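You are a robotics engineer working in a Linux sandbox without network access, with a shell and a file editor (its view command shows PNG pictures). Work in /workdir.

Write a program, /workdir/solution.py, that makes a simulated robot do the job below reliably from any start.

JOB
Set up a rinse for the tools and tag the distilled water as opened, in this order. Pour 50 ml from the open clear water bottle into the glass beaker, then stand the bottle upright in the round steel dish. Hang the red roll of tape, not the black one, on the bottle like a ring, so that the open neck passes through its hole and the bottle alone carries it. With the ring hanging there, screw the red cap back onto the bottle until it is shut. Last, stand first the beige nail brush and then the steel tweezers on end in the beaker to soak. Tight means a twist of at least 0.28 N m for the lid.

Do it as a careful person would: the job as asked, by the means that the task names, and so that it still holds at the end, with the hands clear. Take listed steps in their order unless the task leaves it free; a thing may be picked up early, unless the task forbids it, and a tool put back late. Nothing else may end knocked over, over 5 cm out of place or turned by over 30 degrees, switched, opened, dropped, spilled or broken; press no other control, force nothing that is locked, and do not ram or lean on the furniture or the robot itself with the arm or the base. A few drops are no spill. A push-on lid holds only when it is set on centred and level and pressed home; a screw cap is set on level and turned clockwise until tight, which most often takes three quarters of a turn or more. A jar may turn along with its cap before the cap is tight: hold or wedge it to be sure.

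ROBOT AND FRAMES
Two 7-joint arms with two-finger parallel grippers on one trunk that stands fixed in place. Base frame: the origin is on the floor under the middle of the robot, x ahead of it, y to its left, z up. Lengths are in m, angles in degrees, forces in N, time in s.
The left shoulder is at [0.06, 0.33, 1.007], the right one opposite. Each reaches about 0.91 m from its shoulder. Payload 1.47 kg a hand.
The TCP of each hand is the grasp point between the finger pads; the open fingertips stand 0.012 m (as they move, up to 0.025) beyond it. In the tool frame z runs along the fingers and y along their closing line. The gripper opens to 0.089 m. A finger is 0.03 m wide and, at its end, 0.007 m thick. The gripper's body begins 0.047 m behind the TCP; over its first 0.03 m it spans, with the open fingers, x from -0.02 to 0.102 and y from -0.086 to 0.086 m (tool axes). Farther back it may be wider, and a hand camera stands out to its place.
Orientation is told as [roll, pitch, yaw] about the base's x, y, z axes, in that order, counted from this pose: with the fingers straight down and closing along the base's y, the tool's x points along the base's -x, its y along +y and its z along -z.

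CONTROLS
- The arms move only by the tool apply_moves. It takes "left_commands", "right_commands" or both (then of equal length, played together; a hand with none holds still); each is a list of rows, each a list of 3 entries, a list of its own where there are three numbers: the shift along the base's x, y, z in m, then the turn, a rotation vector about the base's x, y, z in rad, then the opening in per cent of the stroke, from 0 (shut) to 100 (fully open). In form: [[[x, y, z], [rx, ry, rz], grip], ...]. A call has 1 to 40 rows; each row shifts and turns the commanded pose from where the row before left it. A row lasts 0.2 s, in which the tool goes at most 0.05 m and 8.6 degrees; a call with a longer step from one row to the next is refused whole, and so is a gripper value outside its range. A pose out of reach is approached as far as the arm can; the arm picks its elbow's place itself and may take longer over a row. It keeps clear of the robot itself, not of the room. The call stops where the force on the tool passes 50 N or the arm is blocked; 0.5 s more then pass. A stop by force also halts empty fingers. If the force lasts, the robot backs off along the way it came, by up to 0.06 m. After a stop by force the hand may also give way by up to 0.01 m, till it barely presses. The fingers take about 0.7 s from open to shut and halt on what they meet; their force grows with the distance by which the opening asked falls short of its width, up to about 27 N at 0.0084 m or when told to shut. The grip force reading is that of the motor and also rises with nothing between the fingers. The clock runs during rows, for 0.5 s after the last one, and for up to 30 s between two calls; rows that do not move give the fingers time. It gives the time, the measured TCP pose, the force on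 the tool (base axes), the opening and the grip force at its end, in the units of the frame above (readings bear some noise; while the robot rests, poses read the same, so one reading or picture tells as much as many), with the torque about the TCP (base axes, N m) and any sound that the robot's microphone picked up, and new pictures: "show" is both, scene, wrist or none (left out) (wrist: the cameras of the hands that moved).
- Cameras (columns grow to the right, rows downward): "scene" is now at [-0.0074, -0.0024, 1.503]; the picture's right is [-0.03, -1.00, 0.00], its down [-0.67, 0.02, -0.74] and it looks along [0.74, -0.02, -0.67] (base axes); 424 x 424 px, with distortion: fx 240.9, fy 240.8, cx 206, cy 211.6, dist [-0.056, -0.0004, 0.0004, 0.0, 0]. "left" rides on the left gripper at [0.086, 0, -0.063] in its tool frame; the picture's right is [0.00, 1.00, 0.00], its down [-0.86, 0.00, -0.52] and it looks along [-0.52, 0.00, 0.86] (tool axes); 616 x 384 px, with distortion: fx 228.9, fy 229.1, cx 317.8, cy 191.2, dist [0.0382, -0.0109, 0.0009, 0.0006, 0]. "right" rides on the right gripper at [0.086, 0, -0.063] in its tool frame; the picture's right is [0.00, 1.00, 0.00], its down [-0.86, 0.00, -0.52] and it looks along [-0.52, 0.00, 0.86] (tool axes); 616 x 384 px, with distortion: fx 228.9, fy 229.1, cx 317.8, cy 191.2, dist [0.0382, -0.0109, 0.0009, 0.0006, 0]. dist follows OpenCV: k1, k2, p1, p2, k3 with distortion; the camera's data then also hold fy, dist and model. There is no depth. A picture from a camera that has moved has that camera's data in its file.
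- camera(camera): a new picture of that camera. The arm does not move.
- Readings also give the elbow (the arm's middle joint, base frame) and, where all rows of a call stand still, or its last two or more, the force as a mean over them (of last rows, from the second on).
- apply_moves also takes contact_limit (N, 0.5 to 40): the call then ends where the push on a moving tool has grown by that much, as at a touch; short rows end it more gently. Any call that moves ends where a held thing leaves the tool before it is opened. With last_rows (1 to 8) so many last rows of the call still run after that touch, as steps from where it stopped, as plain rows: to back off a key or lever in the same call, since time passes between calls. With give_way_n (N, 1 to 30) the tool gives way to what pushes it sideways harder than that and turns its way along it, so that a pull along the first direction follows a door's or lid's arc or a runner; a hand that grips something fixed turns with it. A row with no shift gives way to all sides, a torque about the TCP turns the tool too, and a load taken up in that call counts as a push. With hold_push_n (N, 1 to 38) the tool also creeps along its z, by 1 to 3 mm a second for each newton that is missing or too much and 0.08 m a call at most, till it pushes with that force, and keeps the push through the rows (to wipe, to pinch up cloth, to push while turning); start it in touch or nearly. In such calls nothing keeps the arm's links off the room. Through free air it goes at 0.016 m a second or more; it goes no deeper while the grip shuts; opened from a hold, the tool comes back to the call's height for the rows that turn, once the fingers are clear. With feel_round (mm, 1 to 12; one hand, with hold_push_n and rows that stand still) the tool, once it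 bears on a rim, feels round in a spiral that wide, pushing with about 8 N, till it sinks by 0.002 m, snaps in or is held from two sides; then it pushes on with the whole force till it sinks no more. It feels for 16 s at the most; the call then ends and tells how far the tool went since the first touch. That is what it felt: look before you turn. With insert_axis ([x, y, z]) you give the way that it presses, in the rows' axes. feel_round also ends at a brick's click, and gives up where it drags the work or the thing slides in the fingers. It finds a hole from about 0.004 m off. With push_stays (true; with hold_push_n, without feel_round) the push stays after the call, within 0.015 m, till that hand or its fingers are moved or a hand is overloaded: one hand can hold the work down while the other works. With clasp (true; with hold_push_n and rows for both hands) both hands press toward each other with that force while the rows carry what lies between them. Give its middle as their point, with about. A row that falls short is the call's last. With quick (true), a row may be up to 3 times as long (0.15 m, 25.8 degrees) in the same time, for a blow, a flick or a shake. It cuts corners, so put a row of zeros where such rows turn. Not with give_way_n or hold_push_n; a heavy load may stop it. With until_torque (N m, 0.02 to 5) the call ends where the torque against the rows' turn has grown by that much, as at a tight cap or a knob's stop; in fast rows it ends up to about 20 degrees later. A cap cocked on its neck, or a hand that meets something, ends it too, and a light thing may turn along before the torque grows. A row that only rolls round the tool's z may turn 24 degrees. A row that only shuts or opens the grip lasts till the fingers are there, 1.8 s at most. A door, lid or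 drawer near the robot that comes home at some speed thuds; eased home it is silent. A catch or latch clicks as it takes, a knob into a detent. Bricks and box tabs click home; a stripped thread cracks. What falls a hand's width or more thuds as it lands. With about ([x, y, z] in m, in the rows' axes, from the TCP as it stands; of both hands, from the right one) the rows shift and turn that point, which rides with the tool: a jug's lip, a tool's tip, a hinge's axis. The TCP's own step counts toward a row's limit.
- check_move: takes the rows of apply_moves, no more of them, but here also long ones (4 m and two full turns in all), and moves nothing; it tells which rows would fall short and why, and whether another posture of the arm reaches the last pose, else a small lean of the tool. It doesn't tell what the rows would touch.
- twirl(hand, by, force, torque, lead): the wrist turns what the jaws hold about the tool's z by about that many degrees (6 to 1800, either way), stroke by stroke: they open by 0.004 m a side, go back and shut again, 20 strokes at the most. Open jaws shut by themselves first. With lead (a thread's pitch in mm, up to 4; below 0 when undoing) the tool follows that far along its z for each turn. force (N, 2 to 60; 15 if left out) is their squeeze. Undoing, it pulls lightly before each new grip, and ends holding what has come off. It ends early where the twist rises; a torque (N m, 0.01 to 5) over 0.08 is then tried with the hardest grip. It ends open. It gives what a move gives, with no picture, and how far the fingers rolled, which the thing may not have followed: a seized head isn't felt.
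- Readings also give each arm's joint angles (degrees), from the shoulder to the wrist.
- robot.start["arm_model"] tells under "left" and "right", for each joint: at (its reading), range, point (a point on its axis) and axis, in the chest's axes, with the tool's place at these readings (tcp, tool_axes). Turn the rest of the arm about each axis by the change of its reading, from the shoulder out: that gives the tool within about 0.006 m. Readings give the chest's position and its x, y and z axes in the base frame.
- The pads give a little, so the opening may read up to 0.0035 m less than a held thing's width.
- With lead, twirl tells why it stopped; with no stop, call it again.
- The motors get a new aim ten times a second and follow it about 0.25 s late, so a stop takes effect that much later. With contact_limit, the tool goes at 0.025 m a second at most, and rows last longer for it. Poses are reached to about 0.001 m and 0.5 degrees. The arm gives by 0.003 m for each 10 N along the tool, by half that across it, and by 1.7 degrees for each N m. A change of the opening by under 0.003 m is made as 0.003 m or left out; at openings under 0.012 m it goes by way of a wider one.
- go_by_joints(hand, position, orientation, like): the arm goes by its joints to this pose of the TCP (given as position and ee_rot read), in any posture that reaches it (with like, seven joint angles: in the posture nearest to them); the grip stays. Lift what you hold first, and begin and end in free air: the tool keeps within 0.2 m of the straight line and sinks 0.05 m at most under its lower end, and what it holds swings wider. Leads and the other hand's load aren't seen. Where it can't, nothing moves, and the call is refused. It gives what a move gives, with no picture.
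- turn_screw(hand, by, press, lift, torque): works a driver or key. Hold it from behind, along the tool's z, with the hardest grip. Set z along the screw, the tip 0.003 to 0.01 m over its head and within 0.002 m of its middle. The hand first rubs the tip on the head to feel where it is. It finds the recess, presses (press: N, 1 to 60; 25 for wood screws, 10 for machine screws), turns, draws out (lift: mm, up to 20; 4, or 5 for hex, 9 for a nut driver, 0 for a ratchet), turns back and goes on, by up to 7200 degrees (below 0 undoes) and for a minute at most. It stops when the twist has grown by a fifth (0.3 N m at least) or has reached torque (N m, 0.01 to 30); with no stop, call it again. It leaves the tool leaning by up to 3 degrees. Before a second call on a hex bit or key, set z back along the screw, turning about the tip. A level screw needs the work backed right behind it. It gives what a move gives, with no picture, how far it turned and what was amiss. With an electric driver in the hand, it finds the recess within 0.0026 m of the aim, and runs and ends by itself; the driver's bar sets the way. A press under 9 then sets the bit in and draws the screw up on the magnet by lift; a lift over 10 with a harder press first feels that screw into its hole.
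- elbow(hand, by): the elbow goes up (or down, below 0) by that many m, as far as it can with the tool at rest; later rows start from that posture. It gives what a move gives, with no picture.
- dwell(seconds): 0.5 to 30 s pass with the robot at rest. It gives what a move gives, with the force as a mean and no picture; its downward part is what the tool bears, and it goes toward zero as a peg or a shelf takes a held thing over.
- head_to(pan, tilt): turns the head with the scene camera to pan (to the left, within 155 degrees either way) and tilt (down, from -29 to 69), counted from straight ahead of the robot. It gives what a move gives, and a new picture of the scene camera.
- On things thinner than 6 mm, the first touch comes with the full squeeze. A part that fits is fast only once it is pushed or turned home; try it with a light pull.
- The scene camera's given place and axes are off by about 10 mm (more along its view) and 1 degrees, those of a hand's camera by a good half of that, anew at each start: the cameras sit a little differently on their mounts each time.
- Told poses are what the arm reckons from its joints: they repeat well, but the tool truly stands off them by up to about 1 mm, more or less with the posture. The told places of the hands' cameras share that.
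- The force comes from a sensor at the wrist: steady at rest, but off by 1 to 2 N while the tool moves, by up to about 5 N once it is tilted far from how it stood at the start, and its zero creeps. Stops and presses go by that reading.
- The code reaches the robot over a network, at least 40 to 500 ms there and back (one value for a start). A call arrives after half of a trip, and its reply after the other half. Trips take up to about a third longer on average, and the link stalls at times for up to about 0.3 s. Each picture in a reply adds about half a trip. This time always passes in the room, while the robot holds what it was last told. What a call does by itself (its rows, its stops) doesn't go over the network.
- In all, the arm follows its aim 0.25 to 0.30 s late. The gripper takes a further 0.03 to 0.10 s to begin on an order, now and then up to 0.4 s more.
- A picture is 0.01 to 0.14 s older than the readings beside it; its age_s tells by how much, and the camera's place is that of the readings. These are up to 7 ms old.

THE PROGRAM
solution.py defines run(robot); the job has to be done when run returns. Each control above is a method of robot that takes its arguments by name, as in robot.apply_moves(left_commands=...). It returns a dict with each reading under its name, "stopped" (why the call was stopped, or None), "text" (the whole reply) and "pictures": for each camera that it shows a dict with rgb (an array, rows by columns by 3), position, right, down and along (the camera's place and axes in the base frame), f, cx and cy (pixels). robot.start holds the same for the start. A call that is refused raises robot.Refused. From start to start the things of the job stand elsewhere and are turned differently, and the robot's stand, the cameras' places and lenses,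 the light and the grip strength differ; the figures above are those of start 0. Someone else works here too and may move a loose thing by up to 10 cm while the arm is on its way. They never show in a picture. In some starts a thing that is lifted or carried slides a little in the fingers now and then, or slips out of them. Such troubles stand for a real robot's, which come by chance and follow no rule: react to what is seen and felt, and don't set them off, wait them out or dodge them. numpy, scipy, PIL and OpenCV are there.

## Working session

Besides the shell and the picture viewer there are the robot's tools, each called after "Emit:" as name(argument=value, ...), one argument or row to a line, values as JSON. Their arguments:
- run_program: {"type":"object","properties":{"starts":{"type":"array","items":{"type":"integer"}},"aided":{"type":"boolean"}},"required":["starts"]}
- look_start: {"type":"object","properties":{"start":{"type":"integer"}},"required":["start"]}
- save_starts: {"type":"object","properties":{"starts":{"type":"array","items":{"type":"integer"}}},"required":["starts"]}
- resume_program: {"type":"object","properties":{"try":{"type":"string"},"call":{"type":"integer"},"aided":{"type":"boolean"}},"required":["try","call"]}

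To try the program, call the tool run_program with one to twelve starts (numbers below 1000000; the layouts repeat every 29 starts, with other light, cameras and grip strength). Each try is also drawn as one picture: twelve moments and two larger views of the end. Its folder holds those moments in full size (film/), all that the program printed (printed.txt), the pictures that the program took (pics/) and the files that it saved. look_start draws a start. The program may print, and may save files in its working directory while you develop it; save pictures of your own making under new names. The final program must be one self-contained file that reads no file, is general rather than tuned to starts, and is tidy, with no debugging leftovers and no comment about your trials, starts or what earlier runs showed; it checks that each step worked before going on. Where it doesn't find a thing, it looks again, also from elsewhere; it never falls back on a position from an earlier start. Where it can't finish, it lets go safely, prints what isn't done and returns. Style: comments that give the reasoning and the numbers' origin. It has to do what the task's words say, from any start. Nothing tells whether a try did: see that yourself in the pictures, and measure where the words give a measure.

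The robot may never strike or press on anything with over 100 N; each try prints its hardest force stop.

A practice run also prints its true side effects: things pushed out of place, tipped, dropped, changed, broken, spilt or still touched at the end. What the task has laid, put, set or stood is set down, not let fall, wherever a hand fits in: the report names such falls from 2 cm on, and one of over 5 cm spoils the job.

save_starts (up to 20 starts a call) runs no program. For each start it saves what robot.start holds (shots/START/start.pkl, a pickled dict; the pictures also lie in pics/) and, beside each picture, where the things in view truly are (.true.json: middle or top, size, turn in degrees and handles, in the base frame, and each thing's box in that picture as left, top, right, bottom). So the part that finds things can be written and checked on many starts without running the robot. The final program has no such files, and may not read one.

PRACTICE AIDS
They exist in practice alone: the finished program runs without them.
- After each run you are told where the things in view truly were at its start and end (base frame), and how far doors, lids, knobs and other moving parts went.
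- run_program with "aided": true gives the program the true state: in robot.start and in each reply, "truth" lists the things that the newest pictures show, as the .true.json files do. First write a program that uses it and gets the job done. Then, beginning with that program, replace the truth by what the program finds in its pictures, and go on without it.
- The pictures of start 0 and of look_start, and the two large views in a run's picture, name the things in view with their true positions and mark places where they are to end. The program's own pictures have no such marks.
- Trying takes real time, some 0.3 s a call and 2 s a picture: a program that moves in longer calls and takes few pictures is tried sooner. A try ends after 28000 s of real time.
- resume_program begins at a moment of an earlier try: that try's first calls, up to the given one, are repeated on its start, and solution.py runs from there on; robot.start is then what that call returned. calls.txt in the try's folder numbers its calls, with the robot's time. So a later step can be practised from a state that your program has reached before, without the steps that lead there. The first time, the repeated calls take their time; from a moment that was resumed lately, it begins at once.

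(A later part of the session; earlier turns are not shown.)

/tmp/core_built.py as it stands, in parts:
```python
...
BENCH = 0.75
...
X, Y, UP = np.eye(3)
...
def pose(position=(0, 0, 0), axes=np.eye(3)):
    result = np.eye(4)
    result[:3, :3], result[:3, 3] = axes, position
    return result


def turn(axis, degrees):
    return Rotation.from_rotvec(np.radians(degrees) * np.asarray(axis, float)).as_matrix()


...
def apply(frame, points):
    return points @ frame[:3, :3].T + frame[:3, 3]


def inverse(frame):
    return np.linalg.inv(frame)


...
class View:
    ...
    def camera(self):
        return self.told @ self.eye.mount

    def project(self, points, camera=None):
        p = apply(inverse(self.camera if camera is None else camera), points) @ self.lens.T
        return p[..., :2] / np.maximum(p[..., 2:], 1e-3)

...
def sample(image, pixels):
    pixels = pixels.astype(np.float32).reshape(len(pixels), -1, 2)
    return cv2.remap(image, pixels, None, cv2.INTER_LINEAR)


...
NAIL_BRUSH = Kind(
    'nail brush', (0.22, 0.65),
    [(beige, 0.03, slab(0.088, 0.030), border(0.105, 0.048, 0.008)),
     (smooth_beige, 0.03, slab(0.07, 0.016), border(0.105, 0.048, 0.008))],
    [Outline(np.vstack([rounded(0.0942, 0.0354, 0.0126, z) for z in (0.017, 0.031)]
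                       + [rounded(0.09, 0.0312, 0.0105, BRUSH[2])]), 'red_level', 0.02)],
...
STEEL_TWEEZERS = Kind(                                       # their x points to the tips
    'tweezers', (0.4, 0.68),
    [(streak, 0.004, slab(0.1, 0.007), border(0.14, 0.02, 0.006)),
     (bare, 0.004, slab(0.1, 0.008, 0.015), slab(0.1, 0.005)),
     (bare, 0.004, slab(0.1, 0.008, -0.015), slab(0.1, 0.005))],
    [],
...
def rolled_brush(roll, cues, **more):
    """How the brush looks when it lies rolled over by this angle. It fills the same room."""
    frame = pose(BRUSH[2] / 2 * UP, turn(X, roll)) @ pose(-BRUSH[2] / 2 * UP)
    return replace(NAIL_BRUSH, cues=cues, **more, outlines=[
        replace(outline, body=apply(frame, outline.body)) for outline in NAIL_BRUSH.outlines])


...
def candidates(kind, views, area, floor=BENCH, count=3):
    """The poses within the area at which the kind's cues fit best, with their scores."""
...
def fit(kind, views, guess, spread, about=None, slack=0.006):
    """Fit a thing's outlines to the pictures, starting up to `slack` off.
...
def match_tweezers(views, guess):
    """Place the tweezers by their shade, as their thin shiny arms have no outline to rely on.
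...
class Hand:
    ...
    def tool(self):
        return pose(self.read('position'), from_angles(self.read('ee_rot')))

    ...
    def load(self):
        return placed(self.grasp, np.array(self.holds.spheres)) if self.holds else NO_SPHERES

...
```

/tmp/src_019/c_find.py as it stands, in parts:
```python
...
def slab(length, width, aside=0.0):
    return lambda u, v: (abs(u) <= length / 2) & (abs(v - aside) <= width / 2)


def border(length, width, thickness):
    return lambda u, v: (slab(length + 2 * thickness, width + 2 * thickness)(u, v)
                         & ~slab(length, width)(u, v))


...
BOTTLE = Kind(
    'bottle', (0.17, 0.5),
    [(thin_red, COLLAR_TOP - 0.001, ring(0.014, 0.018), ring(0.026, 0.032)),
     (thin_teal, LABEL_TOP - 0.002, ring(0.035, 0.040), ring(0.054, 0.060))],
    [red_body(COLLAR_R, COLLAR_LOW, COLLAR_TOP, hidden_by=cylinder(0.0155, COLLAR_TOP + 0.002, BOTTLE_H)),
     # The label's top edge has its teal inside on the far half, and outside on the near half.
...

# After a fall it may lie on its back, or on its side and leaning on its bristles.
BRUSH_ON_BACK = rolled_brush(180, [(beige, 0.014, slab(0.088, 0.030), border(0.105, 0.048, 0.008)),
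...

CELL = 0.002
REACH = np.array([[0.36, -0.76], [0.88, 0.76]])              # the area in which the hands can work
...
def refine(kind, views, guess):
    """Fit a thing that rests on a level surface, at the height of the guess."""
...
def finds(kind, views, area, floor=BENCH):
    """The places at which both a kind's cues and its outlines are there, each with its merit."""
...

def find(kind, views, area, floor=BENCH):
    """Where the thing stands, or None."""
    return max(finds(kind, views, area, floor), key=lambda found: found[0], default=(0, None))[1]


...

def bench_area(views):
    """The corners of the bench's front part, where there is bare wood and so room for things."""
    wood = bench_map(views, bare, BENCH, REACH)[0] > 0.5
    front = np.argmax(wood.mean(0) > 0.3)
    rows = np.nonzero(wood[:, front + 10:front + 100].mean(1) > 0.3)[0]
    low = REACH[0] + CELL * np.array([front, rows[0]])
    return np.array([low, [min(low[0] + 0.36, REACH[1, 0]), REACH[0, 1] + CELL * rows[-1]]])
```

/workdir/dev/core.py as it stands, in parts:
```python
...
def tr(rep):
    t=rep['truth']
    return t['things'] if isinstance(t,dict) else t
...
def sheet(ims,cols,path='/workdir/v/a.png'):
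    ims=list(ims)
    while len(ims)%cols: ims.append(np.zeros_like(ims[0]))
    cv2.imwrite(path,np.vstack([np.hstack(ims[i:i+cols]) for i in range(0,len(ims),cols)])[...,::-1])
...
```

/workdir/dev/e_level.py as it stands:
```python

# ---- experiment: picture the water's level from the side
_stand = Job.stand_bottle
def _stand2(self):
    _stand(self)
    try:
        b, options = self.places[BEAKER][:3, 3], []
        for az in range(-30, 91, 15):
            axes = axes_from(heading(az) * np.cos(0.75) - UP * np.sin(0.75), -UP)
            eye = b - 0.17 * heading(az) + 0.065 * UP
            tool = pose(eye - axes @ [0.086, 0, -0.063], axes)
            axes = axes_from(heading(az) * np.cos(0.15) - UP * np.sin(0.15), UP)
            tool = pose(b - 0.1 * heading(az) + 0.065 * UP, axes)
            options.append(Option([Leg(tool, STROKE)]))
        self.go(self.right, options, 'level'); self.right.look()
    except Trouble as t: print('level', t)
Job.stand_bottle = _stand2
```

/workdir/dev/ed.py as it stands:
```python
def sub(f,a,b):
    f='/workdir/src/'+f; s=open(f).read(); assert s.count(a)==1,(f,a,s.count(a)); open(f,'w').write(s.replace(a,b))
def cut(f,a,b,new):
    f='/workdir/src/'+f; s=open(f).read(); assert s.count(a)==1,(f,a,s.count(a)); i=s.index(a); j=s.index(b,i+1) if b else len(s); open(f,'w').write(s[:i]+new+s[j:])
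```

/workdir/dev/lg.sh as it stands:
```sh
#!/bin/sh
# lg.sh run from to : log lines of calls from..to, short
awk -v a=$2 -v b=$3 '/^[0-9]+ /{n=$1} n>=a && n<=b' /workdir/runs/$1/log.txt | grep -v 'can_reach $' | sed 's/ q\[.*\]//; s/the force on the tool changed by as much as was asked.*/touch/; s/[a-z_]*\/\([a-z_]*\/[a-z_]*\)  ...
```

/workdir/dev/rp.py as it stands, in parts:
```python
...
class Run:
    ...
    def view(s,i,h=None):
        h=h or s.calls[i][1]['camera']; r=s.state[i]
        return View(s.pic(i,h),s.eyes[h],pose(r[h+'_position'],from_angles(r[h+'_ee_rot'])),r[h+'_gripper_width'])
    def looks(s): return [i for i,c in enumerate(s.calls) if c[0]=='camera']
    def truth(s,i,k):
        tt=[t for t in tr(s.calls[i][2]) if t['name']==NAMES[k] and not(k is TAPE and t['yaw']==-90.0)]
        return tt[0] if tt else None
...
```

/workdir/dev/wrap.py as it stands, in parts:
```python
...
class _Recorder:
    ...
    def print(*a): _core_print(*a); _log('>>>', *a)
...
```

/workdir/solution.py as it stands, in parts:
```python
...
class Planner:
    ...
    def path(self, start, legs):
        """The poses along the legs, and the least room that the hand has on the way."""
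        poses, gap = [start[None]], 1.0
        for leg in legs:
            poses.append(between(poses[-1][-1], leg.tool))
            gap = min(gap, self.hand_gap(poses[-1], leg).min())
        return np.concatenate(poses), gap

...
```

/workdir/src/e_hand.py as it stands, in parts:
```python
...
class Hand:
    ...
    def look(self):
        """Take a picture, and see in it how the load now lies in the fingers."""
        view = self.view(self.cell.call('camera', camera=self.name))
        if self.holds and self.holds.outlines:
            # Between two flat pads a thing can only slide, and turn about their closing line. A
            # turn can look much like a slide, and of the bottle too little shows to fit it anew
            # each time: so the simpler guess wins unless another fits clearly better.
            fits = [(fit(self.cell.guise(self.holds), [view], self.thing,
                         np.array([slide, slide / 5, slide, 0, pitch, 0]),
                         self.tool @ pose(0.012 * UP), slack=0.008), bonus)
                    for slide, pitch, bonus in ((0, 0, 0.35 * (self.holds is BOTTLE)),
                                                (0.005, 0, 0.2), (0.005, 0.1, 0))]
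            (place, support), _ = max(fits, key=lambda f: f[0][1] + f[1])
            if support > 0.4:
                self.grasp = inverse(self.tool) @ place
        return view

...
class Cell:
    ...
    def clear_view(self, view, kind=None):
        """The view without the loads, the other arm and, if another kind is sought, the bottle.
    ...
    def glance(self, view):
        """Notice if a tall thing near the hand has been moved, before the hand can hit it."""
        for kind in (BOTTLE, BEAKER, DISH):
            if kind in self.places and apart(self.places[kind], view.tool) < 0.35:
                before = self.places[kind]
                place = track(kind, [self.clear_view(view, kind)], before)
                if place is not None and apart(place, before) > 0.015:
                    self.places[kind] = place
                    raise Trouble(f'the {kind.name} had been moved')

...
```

```bash
cd /workdir/dev; export OMP_NUM_THREADS=1 OPENBLAS_NUM_THREADS=1; W=150 sh lg.sh 019_start247 140 174 2>/dev/null | head -0; cd ..; W=150 dev/lg.sh 019_start247 152 174 | grep -v 'fit beaker\|cand b' | cut -c1-150 | grep -v '_play2' | head -50; cd dev; cat > t74.py <<'E'
from rp import *
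R=Run('019_start247'); ims=[]
for i in (168,170,173,176):
    if R.calls[i][0]!='camera': i=[j for j in R.looks() if j<=i][-1]
    v=R.view(i); t=R.truth(i,NAIL_BRUSH); print(i,t)
    im=cv2.resize(v.rgb[:,v.rgb.shape[1]//2-220:v.rgb.shape[1]//2+220],None,fx=1.2,fy=1.2); r=np.clip((v.red_level-np.median(v.red_level))*1500+128,0,255).astype(np.uint8)
    ims+=[im,cv2.resize(np.dstack([r]*3)[:,v.rgb.shape[1]//2-220:v.rgb.shape[1]//2+220],None,fx=1.2,fy=1.2)]
sheet([cv2.resize(x,None,fx=.6,fy=.6,interpolation=cv2.INTER_AREA) for x in ims[0::2]+ims[1::2]],4)
E
python3 t74.py
```

```text
153 0.0 persist/soak_brush/watch/look right
      cand nail brush [0.51, 0.25, 0.2]
      fit nail brush 0.52 at (648.4,-92.3,767.0) lean 0.0 d(2.4,-0.3,0.0) err (6.4,-12.3,-1.0)
      fit nail brush 0.21 at (617.8,-114.4,767.0) lean 0.0 d(5.8,-0.4,0.0) err (-24.2,-34.4,-1.0)
      cand nail brush [0.42, 0.27, 0.21]
      fit nail brush 0.29 at (649.0,-90.2,767.0) lean 0.0 d(-3.0,7.8,0.0) err (7.0,-10.2,-1.0)
      fit nail brush 0.12 at (769.1,-42.6,767.0) lean 0.0 d(-2.9,5.4,-0.0) err (127.1,37.4,-1.0)
      cand nail brush [0.63, 0.3, 0.29]
      fit nail brush 0.76 at (648.8,-91.3,767.0) lean 0.0 d(2.8,2.7,0.0) err (6.8,-11.3,-1.0)
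      fit nail brush 0.26 at (667.8,-59.6,767.0) lean 0.0 d(-0.2,0.4,-0.0) err (25.8,20.4,-1.0)
      fit nail brush 0.39 at (619.4,-111.2,767.0) lean 0.0 d(9.4,0.8,0.0) err (-22.6,-31.2,-1.0)
156 0.0 persist/soak_brush/soak/reach_for/look right
      fit nail brush 0.96 at (648.3,-93.1,767.0) lean 0.0 d(-0.6,-1.8,-0.0) err (6.3,-13.1,-1.0)
158 0.0 persist/soak_brush/soak/reach_for/look right
      fit nail brush 0.67 at (647.2,-92.5,767.0) lean 0.0 d(-1.0,0.6,0.0) err (5.2,-12.5,-1.0)
>>> stand the nail brush in the beaker: the fingers met something on their way to the nail brush
163 0.0 persist/soak_brush/soak/reach_for/look right
      TRUE nail brush (642.0,-80.0,768.0) -> (640.0,-77.0,767.0) yaw -147.0 tilt 77
      fit nail brush 0.54 at (647.6,-92.6,767.0) lean 0.0 d(0.3,-0.1,0.0) err (7.6,-15.6,0.0)
      cand nail brush [0.64, 0.33, 0.32]
      fit nail brush 1.00 at (638.2,-78.7,767.0) lean 0.0 d(-3.1,1.8,0.0) err (-1.8,-1.7,0.0)
      fit nail brush 0.36 at (609.0,-97.1,767.0) lean 0.0 d(3.8,1.4,0.0) err (-31.0,-20.1,0.0)
      fit nail brush 0.45 at (663.9,-61.8,767.0) lean 0.0 d(-11.4,-3.3,0.0) err (23.9,15.2,0.0)
>>> stand the nail brush in the beaker: the nail brush had been moved
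167 0.0 persist/soak_brush/soak/reach_for/look right
      fit nail brush 0.87 at (638.3,-78.4,767.0) lean 0.0 d(0.1,0.3,0.0) err (-1.7,-1.4,0.0)
169 0.0 persist/soak_brush/soak/reach_for/look right
      fit nail brush 0.73 at (637.5,-78.5,767.0) lean 0.0 d(-0.8,-0.1,0.0) err (-2.5,-1.5,0.0)
173 0.0 persist/soak_brush/soak/lift/look right
      TRUE nail brush (640.0,-77.0,767.0) -> (638.0,-76.0,823.0) yaw -147.0 tilt 90
      fit nail brush 0.59 at (637.0,-78.8,821.3) lean 0.1 d(0.0,-0.0,0.0) err (-1.0,-2.8,-1.7)
      fit nail brush 0.59 at (630.9,-82.7,813.4) lean 0.1 d(-6.1,-3.9,-7.9) err (-7.1,-6.7,-9.6)
      fit nail brush 0.80 at (631.0,-82.9,817.3) lean 8.3 d(-8.1,-5.5,-3.9) err (-7.0,-6.9,-5.7)
167 {'name': 'nail brush', 'centre': [0.64, -0.077, 0.767], 'size': [0.095, 0.036, 0.034], 'yaw': -147.0, 'tilt': 77, 'foot_top_z': [0.746, 0.789]}
169 {'name': 'nail brush', 'centre': [0.64, -0.077, 0.767], 'size': [0.095, 0.036, 0.034], 'yaw': -147.0, 'tilt': 77, 'foot_top_z': [0.746, 0.789]}
173 {'name': 'nail brush', 'centre': [0.638, -0.076, 0.823], 'size': [0.095, 0.036, 0.034], 'yaw': -147.0, 'tilt': 90, 'foot_top_z': [0.805, 0.842]}
176 {'name': 'nail brush', 'centre': [0.395, -0.07, 0.92], 'size': [0.095, 0.036, 0.034], 'yaw': -40.0, 'tilt': 90, 'foot_top_z': [0.87, 0.971]}
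```

View /workdir/v/a.png

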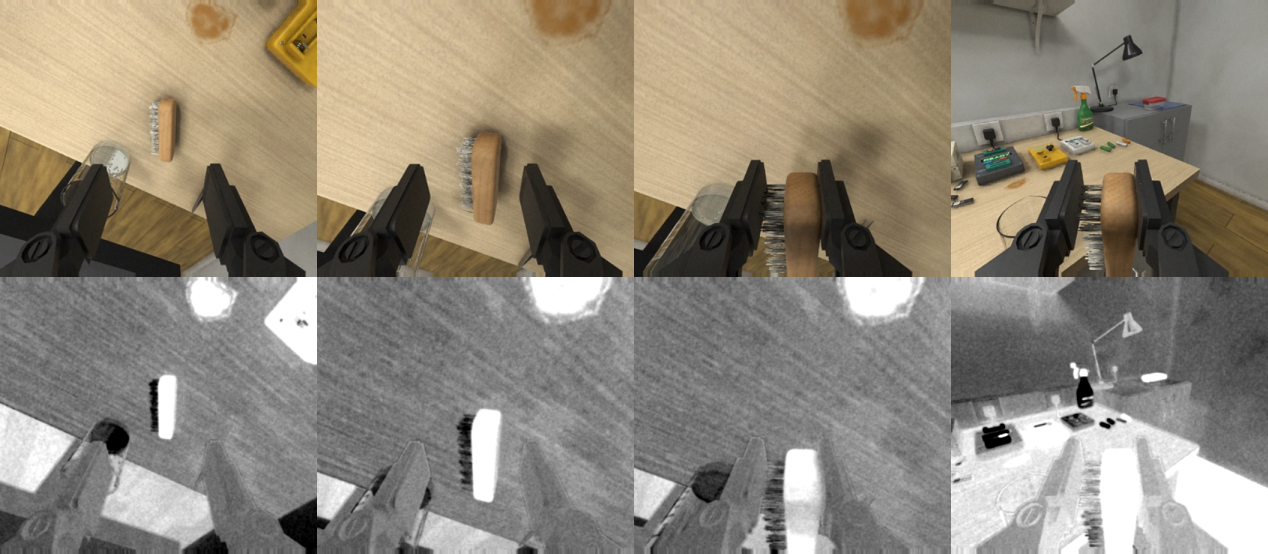

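```bash
cd /workdir/dev; export OMP_NUM_THREADS=1 OPENBLAS_NUM_THREADS=1; cat > t75.py <<'E'
from rp import *
for d,calls,flip in (('019_start247',(173,176,178),None),('019_start229',(177,180,182),None),('019_start244',(165,168,170),None),('019_start245',(176,179,181),None)):
    R=Run(d); v=R.view(calls[0]); t=R.truth(calls[0],NAIL_BRUSH)
    for roll in (77,90):
        g=rolled_brush(roll,[]); best=[]
        for f in (0,180):
            p=pose(np.array(t['centre'])-[0,0,.017],turn(UP,t['yaw']+f)); grasp=inverse(v.tool)@p; out=[]; tot=0
            for i in calls:
                w=R.view(i); th=w.tool@grasp
                fits=[(fit(g,[w],th,np.array([s,s/5,s,0,pi,0]),w.tool@pose(0.012*UP),slack=.008),b) for s,pi,b in ((0,0,0),(.005,0,.2),(.005,.1,0))]
                (pl,su),_=max(fits,key=lambda f:f[0][1]+f[1]); tot+=su
                if su>.4: grasp=inverse(w.tool)@pl
                e=w.tool[:3,:3].T@(apply(w.tool@grasp,.017*UP)-R.truth(i,NAIL_BRUSH)['centre'])*1000; out.append(f'{su:.2f} {e.round(1)}')
            best.append((tot,out))
        print(d[-3:],roll,*max(best)[1])
E
python3 t75.py
```

```text
247 77 0.58 [-12.    1.2  11.6] 0.49 [-17.9  -1.1  20.7] 0.54 [-16.6  -0.4  19.6]
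247 90 0.98 [ 0.4 -0.3 -3.8] 0.94 [-2.3 -2.1  1.6] 0.92 [-3.6 -1.8  3.6]
229 77 0.90 [-1.6  0.9  7. ] 1.00 [-1.4 -0.3  1.6] 0.94 [-1.9 -0.3  1.6]
229 90 0.85 [ -0.    3.1 -11.6] 0.92 [ 0.5  2.2 -8.8] 0.90 [  0.2   2.1 -10.6]
244 77 1.00 [ 0.4 -1.7 -0.9] 0.97 [-0.9 -0.8  0.9] 1.00 [-1.7 -1.3  0.6]
244 90 0.75 [ 1.5 -4.3 -2.7] 0.91 [ 1.  -3.9 -1.6] 0.85 [-0.5 -4.2 -1.3]
245 77 0.99 [ 0.5 -2.5 -0.2] 0.94 [-3.1 -2.   0.4] 0.98 [-2.5 -2.   0.7]
245 90 0.85 [ 2.  -5.1 -1.8] 0.85 [-0.7 -5.1 -2. ] 0.91 [-0.5 -4.9 -1.4]
```

```bash
cd /workdir/dev; export OMP_NUM_THREADS=1 OPENBLAS_NUM_THREADS=1; sed -i 's/for roll in (77,90)/print(t["tilt"],R.state[calls[0]]["right_gripper_width"],(inverse(v.tool)@np.r_[t["centre"],1])[:3]*1000)\n    for roll in (81,84,87)/' t75.py; python3 t75.py
```

```text
90 0.0339 [-38.94  -1.98   8.06]
247 81 0.63 [-8.1  0.7  6.8] 0.49 [-15.   -1.7  16.8] 0.51 [-21.1  -2.2  24. ]
247 84 0.66 [-11.2  -0.6   9.7] 0.55 [-13.3  -2.3  14.5] 0.54 [-16.4  -2.3  18.3]
247 87 0.69 [-6.7 -0.7  4.3] 0.66 [-9.8 -2.6 10.2] 0.63 [-13.4  -2.5  14.6]
90 0.0339 [34.76  0.73 35.18]
229 81 0.90 [-0.8  1.1 -0.9] 0.99 [-0.5  0.3 -0.6] 0.95 [-0.5  0.2 -0.6]
229 84 0.86 [ -0.5   1.4 -10.1] 0.93 [ 0.1  0.5 -7.7] 0.89 [-0.3  0.4 -9.3]
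229 87 0.85 [ -0.3   2.3 -10.2] 0.93 [ 0.2  1.4 -7.9] 0.79 [ 1.   1.3 -7.9]
91 0.034 [35.17  0.08 37.07]
244 81 0.94 [ 1.  -2.5 -2.1] 0.91 [ 0.8 -1.7 -1.1] 0.81 [-1.2 -2.2 -0.4]
244 84 0.91 [ 1.2 -3.4 -2.1] 0.83 [ 0.6 -2.6 -0.9] 0.78 [-1.  -3.2 -0.3]
244 87 0.83 [ 1.5 -4.2 -2.5] 0.76 [ 0.7 -3.5 -1.2] 0.73 [-0.6 -4.1 -1. ]
90 0.0339 [28.4   0.5  40.65]
245 81 0.84 [ 1.1 -3.5 -1. ] 0.65 [-2.3 -3.1 -0.7] 0.68 [-1.9 -3.   0. ]
245 84 0.87 [ 1.3 -4.3 -1.2] 0.62 [-1.9 -4.1 -0.8] 0.64 [-1.5 -4.  -0.4]
245 87 0.77 [ 2.1 -5.3 -1.9] 0.59 [-0.7 -5.  -1.8] 0.81 [ 3.5 -5.1 -4.2]
```

```bash
cd /workdir/dev; export OMP_NUM_THREADS=1 OPENBLAS_NUM_THREADS=1; cat e_drop.py; ls ../runs | grep '01[456]'; cat > t76.py <<'E'
from core import *
for d in sorted(glob.glob('/workdir/runs/01[3-9]*')):
    try: calls=pickle.load(open(d+'/calls.pkl','rb'))
    except Exception: continue
    s=[(i,t) for i,c in enumerate(calls) if c[0]=='camera' and isinstance(c[2],dict) and c[2].get('truth') for t in tr(c[2]) if t['name']=='tweezers' and t['centre'][2]<.76 and t['tilt']>10]
    if s: print(d[-12:],[(i,t['centre'],t['yaw'],t['tilt']) for i,t in s][:6])
E
python3 t76.py
```

```text
# ---- experiment: drop things on purpose and picture how they land
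def _experiment(rec):
    job = Job(rec); job.survey(); rng = np.random.default_rng(int(abs(rec.start['left_joint angles'][0]) * 1000 + job.places[BOTTLE][0, 3] * 1e5))
    def pictures(hand, kind, spot):
        for dist, steep in (((0.34, 0.42), 1), ((0.2, 0.26), 10), ((0.2, 0.28), -3)):
            try: job.watch(hand, spot, dist, steep)
            except Trouble as t: print('watch', t); continue
            c, yaw, tilt, n = rec.truth[kind.name]
            if n == rec.n: spot = np.r_[c[:2], BENCH]
        print(kind.name, 'landed', c, yaw, tilt, n == rec.n)
        return c, yaw, tilt
    def drop(hand, kind, height, most):
        spot = max(job.free_spots(hand), key=lambda s: min(s[1][0, 3] - job.area[0, 0], 0.16) - 0.05 * s[0])[1]
        options = []
        for _ in range(30):
            axes = turn(UP, rng.uniform(-40, 40)) @ hand.thing[:3, :3] @ turn(Y, rng.uniform(-most, most)) @ turn(X, rng.uniform(-most, most) * 0.7)
            options.append(Option([hand.leg(hand.carrying(pose(spot[:3, 3] + height * UP, axes)))], rng.uniform(0, 2)))
        job.go(hand, options, 'to drop')
        print(kind.name, 'dropped from', hand.thing[:3, 3].round(3), 'lean', round(lean(hand.thing)))
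        hand.release(STROKE); job.lose(kind, spot)
        return pictures(hand, kind, spot[:3, 3])
    R, L = job.right, job.left
    steps = [(R, NAIL_BRUSH, [(0, end_grasp(NAIL_BRUSH, 0, 1, t, 1, 0.015, 0.003)) for t in (70, 90, 110)] + [(0, end_grasp(NAIL_BRUSH, 0, -1, t, 1, 0.015, 0.003)) for t in (70, 90, 110)], 0.13, 80, 3),
             (R, STEEL_TWEEZERS, [(0, end_grasp(STEEL_TWEEZERS, TWEEZERS[0], -1, t, c, 0.021, 0.0005)) for t in (90, 70) for c in (1, -1)], 0.14, 80, 1),
             (L, TAPE, top_grasps(TAPE, 0.005), 0.15, 5, 1), (L, CAP, top_grasps(CAP, 0.009), 0.15, 5, 1)]
    for hand, kind, grasps, height, most, times in steps:
        try:
            job.take(hand, kind, grasps)
            for n in range(times):
                c, yaw, tilt = drop(hand, kind, height, most)
                if n + 1 == times or abs(c[2] - 0.767) > 0.004: break
                place = pose([*c[:2], BENCH], turn(UP, yaw))
                g = job.go(hand, [Option([Leg(backed(place @ g, 0.08), 0.07), Leg(place @ g, 0.07)], 0, g) for _, g in grasps], 'again').note
                hand.touch(place @ g, force=4, step=0.005); hand.move(opening=0); print('width', hand.width)
                hand.holds, hand.grasp = kind, inverse(hand.tool) @ place
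                hand.move(shifted(hand.tool, 0.1 * UP))
        except Trouble as t:
            print(kind.name, t)
            try: job.recover(True)
            except Trouble: pass
_core_run = _experiment
014_start210
015_start210
016_start210
017_start219 [(27, [0.653, -0.082, 0.754], -14.0, 90), (34, [0.653, -0.082, 0.754], -14.0, 90), (39, [0.653, -0.082, 0.754], -14.0, 90), (41, [0.653, -0.082, 0.754], -14.0, 90), (45, [0.653, -0.082, 0.754], -14.0, 90), (51, [0.653, -0.082, 0.754], -14.0, 90)]
```

```bash
cd /workdir/dev; export OMP_NUM_THREADS=1 OPENBLAS_NUM_THREADS=1; grep -h 'landed\|dropped from' ../runs/017*/printed.txt | grep -v brush; cat > t77.py <<'E'
from rp import *
ims=[]
def patch(v,p):
    u,w=np.meshgrid(np.arange(-80,80,.5),np.arange(-25,25,.5)); P=apply(p,np.stack([u,w,0*u+3],-1)/1000)
    return cv2.remap(v.rgb,v.project(P).astype(np.float32),None,cv2.INTER_CUBIC)
for d in sys.argv[1:]:
    R=Run(d); n=0
    for i in R.looks():
        if not R.calls[i][2].get('truth'): continue
        t=R.truth(i,STEEL_TWEEZERS)
        if t and t['centre'][2]<.76 and n<8:
            v=R.view(i); p=pose([*t['centre'][:2],BENCH],turn(UP,t['yaw']))
            if sample(v.clear,v.project(p[:3,3][None])[None])[0,0]<.9: continue
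            sc=candidates(STEEL_TWEEZERS,[v],p[:2,3]+[[-.02],[.02]],count=1)[0][0]; pl,su=match_tweezers([v],p); im=patch(v,p); n+=1
            cv2.putText(im,f'{d[-3:]} {i} t{t["tilt"]} d{np.linalg.norm(v.camera[:3,3]-p[:3,3]):.2f} c{sc:.2f} s{su:.2f}',(2,12),0,.4,(255,0,0)); ims.append(im)
sheet(ims,4)
E
python3 t77.py 017_start219 017_start215 017_start217 017_start218
```

```text
tweezers dropped from [ 0.681 -0.353  0.89 ] lean 49
tweezers landed [ 0.725 -0.353  0.754] 147.0 0 True
red tape dropped from [0.74  0.546 0.9  ] lean 3
red tape landed [0.748 0.576 0.759] 2.0 0 True
cap dropped from [0.71  0.545 0.9  ] lean 4
cap landed [0.75  0.577 0.777] 32.0 143 True
tweezers dropped from [ 0.678 -0.142  0.889] lean 25
tweezers landed [ 0.676 -0.149  0.754] -20.0 0 True
red tape dropped from [0.738 0.548 0.9  ] lean 5
red tape landed [0.735 0.539 0.781] -17.0 90 True
tweezers dropped from [ 0.679 -0.412  0.89 ] lean 25
tweezers landed [ 0.637 -0.295  0.754] 21.0 0 True
tweezers dropped from [ 0.68  -0.132  0.891] lean 44
tweezers landed [ 0.653 -0.082  0.754] -14.0 90 True
red tape dropped from [0.71  0.557 0.899] lean 5
red tape landed [0.715 0.552 0.759] 33.0 0 True
cap dropped from [0.71  0.497 0.899] lean 2
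cap landed [0.689 0.491 0.761] -87.0 0 True
```

View /workdir/v/a.png

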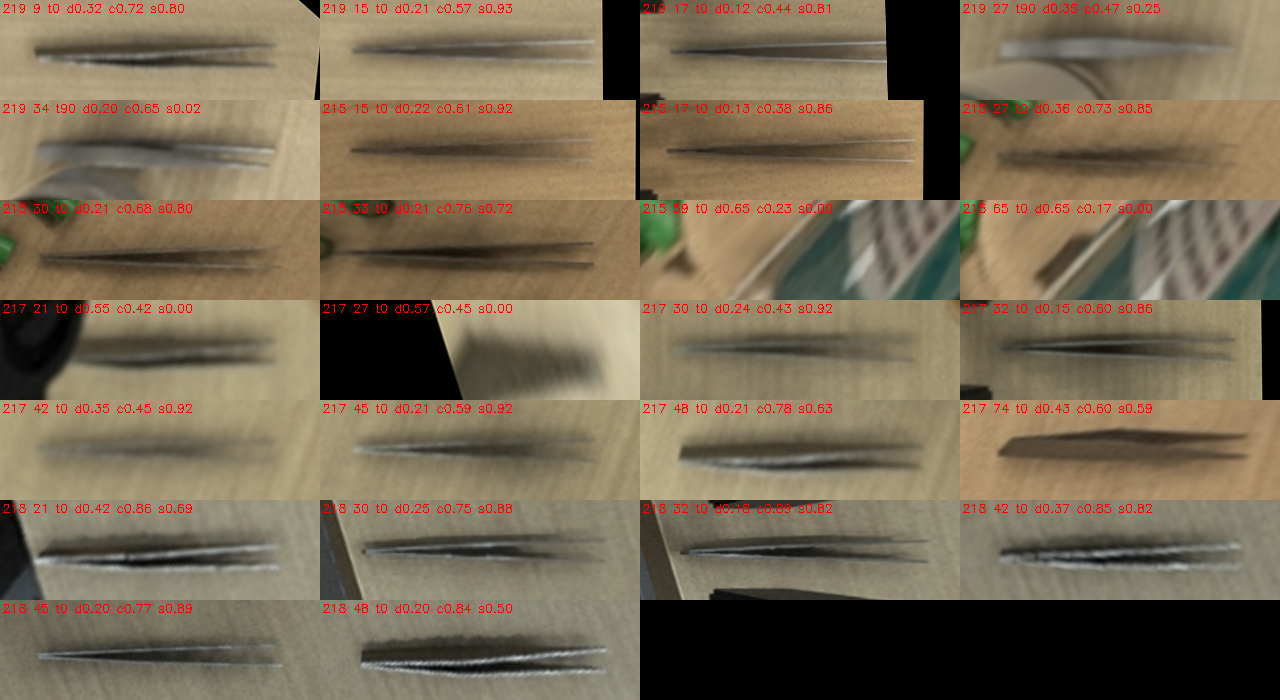

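```bash
cd /workdir/dev; export OMP_NUM_THREADS=1 OPENBLAS_NUM_THREADS=1; cat > /tmp/e1.py <<'E'
import sys; sys.path.insert(0,'/workdir/dev')
from ed import *
cut('c_find.py','''# After a fall it may lie on its back''','''CELL = 0.002''','''# After a fall it may lie on its back, or on its side: leaning on its bristles, or square.
BRUSH_ON_BACK = rolled_brush(180, [(beige, 0.014, slab(0.088, 0.030), border(0.105, 0.048, 0.008)),
                                   (bristly, 0.025, slab(0.07, 0.016), border(0.125, 0.07, 0.008))])
BRUSH_ON_SIDE = [rolled_brush(roll, [(beige, 0.03, slab(0.086, 0.014, -0.006), border(0.105, 0.056, 0.008)),
                                     (bristly, 0.022, slab(0.074, 0.012, 0.012), slab(0.08, 0.01, -0.007))],
                              lopsided=True) for roll in (77, 90)]
GUISES = {NAIL_BRUSH: (NAIL_BRUSH, BRUSH_ON_BACK, *BRUSH_ON_SIDE)}

''')
cut('c_find.py','''def find(kind, views''','''def bench_area''','''def find(kind, views, area, floor=BENCH, doubt=1):
    """Where the thing stands, or None. With `doubt`, its merit has to be so many times the least."""
    merit, place = max(finds(kind, views, area, floor), key=lambda found: found[0], default=(0, None))
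    return place if merit > doubt * np.prod(kind.least) else None


def track(kind, views, before, doubt=1):
    """Where a thing is that was last seen at `before`, or None."""
    place, support = refine(kind, views, before)
    if support >= kind.least[1]:
        return place
    # Someone may move a thing by up to 10 cm. If it is nowhere else, a poor view of it will do.
    elsewhere = find(kind, views, before[:2, 3] + [[-0.13], [0.13]], before[2, 3], doubt)
    return place if elsewhere is None and support >= 0.7 * kind.least[1] else elsewhere


''')
sub('e_hand.py','''        """Notice if a tall thing near the hand has been moved, before the hand can hit it."""
''','''        """Notice if a tall thing near the hand has been moved, before the hand can hit it.

        The view was not chosen to show it, so only a clear sighting counts.
        """
''')
sub('e_hand.py','''place = track(kind, [self.clear_view(view, kind)], before)
                if place is not None and''','''place = track(kind, [self.clear_view(view, kind)], before, doubt=2)
                if place is not None and''')
cut('e_hand.py','''            fits = [(fit(self.cell.guise(self.holds)''','''            (place, support), _ =''','''            guise = self.cell.guise(self.holds)
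            fits = [(fit(looks, [view], self.thing, np.array([slide, slide / 5, slide, 0, pitch, 0]),
                         self.tool @ pose(0.012 * UP), slack=0.008), bonus)
                    for looks in (BRUSH_ON_SIDE if guise in BRUSH_ON_SIDE else [guise])
                    for slide, pitch, bonus in ((0, 0, 0.35 * (self.holds is BOTTLE)),
                                                (0.005, 0, 0.2), (0.005, 0.1, 0))]
''')
E
python3 /tmp/e1.py; sed -i "s/        self.go(self.right, options, 'level'); self.right.look()/        self.go(self.right, options, 'level'); self.right.look(); print('LEVEL', b.round(4).tolist())/" e_level.py; python3 fake.py 3 | tail -1; cd ..; ./build.sh dev; cat dev/e_level.py >> solution.py; cat dev/wrap.py
```

```text
3 cpu 5 t 283 calls 132 swings 0 ml 52 na: t9 risk 2.9 tw: t9 risk 0.8 [] ['done']
2267 solution.py


# ---- dev wrapper (not part of the final program)
import pickle as _pickle, sys as _sys, traceback as _tb, time as _time
_core_run, _core_fit, _core_candidates, _core_print = run, fit, candidates, print
_NAMES = {'distilled water bottle': 'bottle', 'beaker': 'beaker', 'parts dish': 'dish', 'insulating tape': 'red tape', 'lid': 'cap', 'nail brush': 'nail brush', 'tweezers': 'tweezers'}
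_MID = {'bottle': 0.1215, 'beaker': 0.095, 'dish': 0.02, 'red tape': 0.0095, 'cap': 0.011, 'nail brush': 0.017, 'tweezers': 0.0045}
_LOG = None
def _log(*a): _core_print(*a, file=_LOG, flush=True)
def _mm(v): return '(' + ','.join(f'{1000 * x:.1f}' for x in v) + ')'
def _who():
    f, names = _sys._getframe(2), []
    while f:
        n = f.f_code.co_name
        if n in ('run', '_core_run'): break
        if n not in ('call', 'command', 'play', '<listcomp>', '<genexpr>'): names.append(n)
        f = f.f_back
    return '/'.join(names[::-1])
class _Recorder:
    def __init__(s, robot):
        s.robot, s.start, s.Refused, s.n, s.calls, s.truth = robot, robot.start, robot.Refused, 0, [], {}
        s.black = None; s.keep('start', {}, robot.start)
    def keep(s, name, args, r):
        r = dict(r)
        if r.get('pictures'): r['pictures'] = {c: {k: v for k, v in p.items() if k != 'rgb'} for c, p in r['pictures'].items()}
        s.calls.append((name, args, r))
        T = r.get('truth') or []
        for t in (T['things'] if isinstance(T, dict) else T):
            n = _NAMES.get(t['name'])
            if n and r.get('pictures'):
                c = np.array(t.get('centre', t.get('top')))
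                if n == 'beaker': c[2] += 0.091
                if n == 'dish': c[2] += 0.006
                if n == 'red tape':
                    if s.black is None and t.get('yaw') == -90.0: s.black = c
                    if s.black is not None and np.linalg.norm(c - s.black) < 0.004: continue
                old = s.truth.get(n)
                if old is not None and np.linalg.norm(c - old[0]) > 0.0015 and name != 'start': _log(f'      TRUE {n} {_mm(old[0])} -> {_mm(c)} yaw {t.get("yaw")} tilt {t.get("tilt")}')
                s.truth[n] = (c, t.get('yaw'), t.get('tilt'), s.n)
    def __getattr__(s, name):
        def call(**args):
            s.n += 1
            try: r = getattr(s.robot, name)(**args)
            except s.Refused as e:
                s.calls.append((name, args, e.__class__.__name__ + str(e))); _log(s.n, _who(), name, 'REFUSED', e); raise
            h = args.get('hand') or ('left' if 'left_commands' in args else 'right'); info = ''
            if name == 'camera': info = args['camera']
            elif name == 'check_move': info = ' '.join(str(v) for k, v in r.items() if 'short' in k)[:300]
            elif name == 'dwell':
                z = from_angles(r['right_ee_rot'])[:, 2]
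                info = f"{(np.array(r['right_torque']) + np.cross(LEVER * z, r['right_ft_force'])) @ np.cross(UP, z) / LEVER:.2f} {-r['right_mean force'][2]:.2f}"
            else:
                R = from_angles(r[h + '_ee_rot'])
                info = f"{h[0]} {_mm(r[h + '_position'])} x^{np.degrees(np.arccos(np.clip(R[2, 0], -1, 1))):.1f} w{r[h + '_gripper_width'] * 1000:.1f} F{r[h + '_ft_force']} q{[round(a) for a in r[h + '_joint angles']]}".replace(', ', ',')
                if name == 'twirl': info += f" rolled {r.get('fingers rolled')} strokes {r.get('strokes')}"
            _log(s.n, f"{r.get('t', 0):.1f}", _who(), info, *(['STOP', r['stopped'][:140]] if r.get('stopped') else []), *[l for l in r.get('text', '').split('\n') if 'heard' in l])
            s.keep(name, args, r)
            return r
        return call
def run(robot):
    global _LOG, fit, candidates, print
    _LOG = open('log.txt', 'w'); rec = _Recorder(robot)
    def fit(kind, views, guess, *a, **k):
        place, support = _core_fit(kind, views, guess, *a, **k)
        mid = apply(place, _MID[kind.name] * UP); t = rec.truth.get(kind.name)
        _log(f'      fit {kind.name} {support:.2f} at {_mm(mid)} lean {lean(place):.1f} d{_mm(place[:3, 3] - guess[:3, 3])}' + (f' err {_mm(mid - t[0])}' + '?' * (t[3] != rec.n) if t else ''))
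        return place, support
    def candidates(kind, *a, **k):
        c = _core_candidates(kind, *a, **k); _log(f'      cand {kind.name}', [round(float(s), 2) for s, _ in c]); return c
    def print(*a): _core_print(*a); _log('>>>', *a)
    try: _core_run(rec)
    except Exception: _tb.print_exc(); _log(_tb.format_exc())
    _pickle.dump(rec.calls, open('calls.pkl', 'wb'))
```

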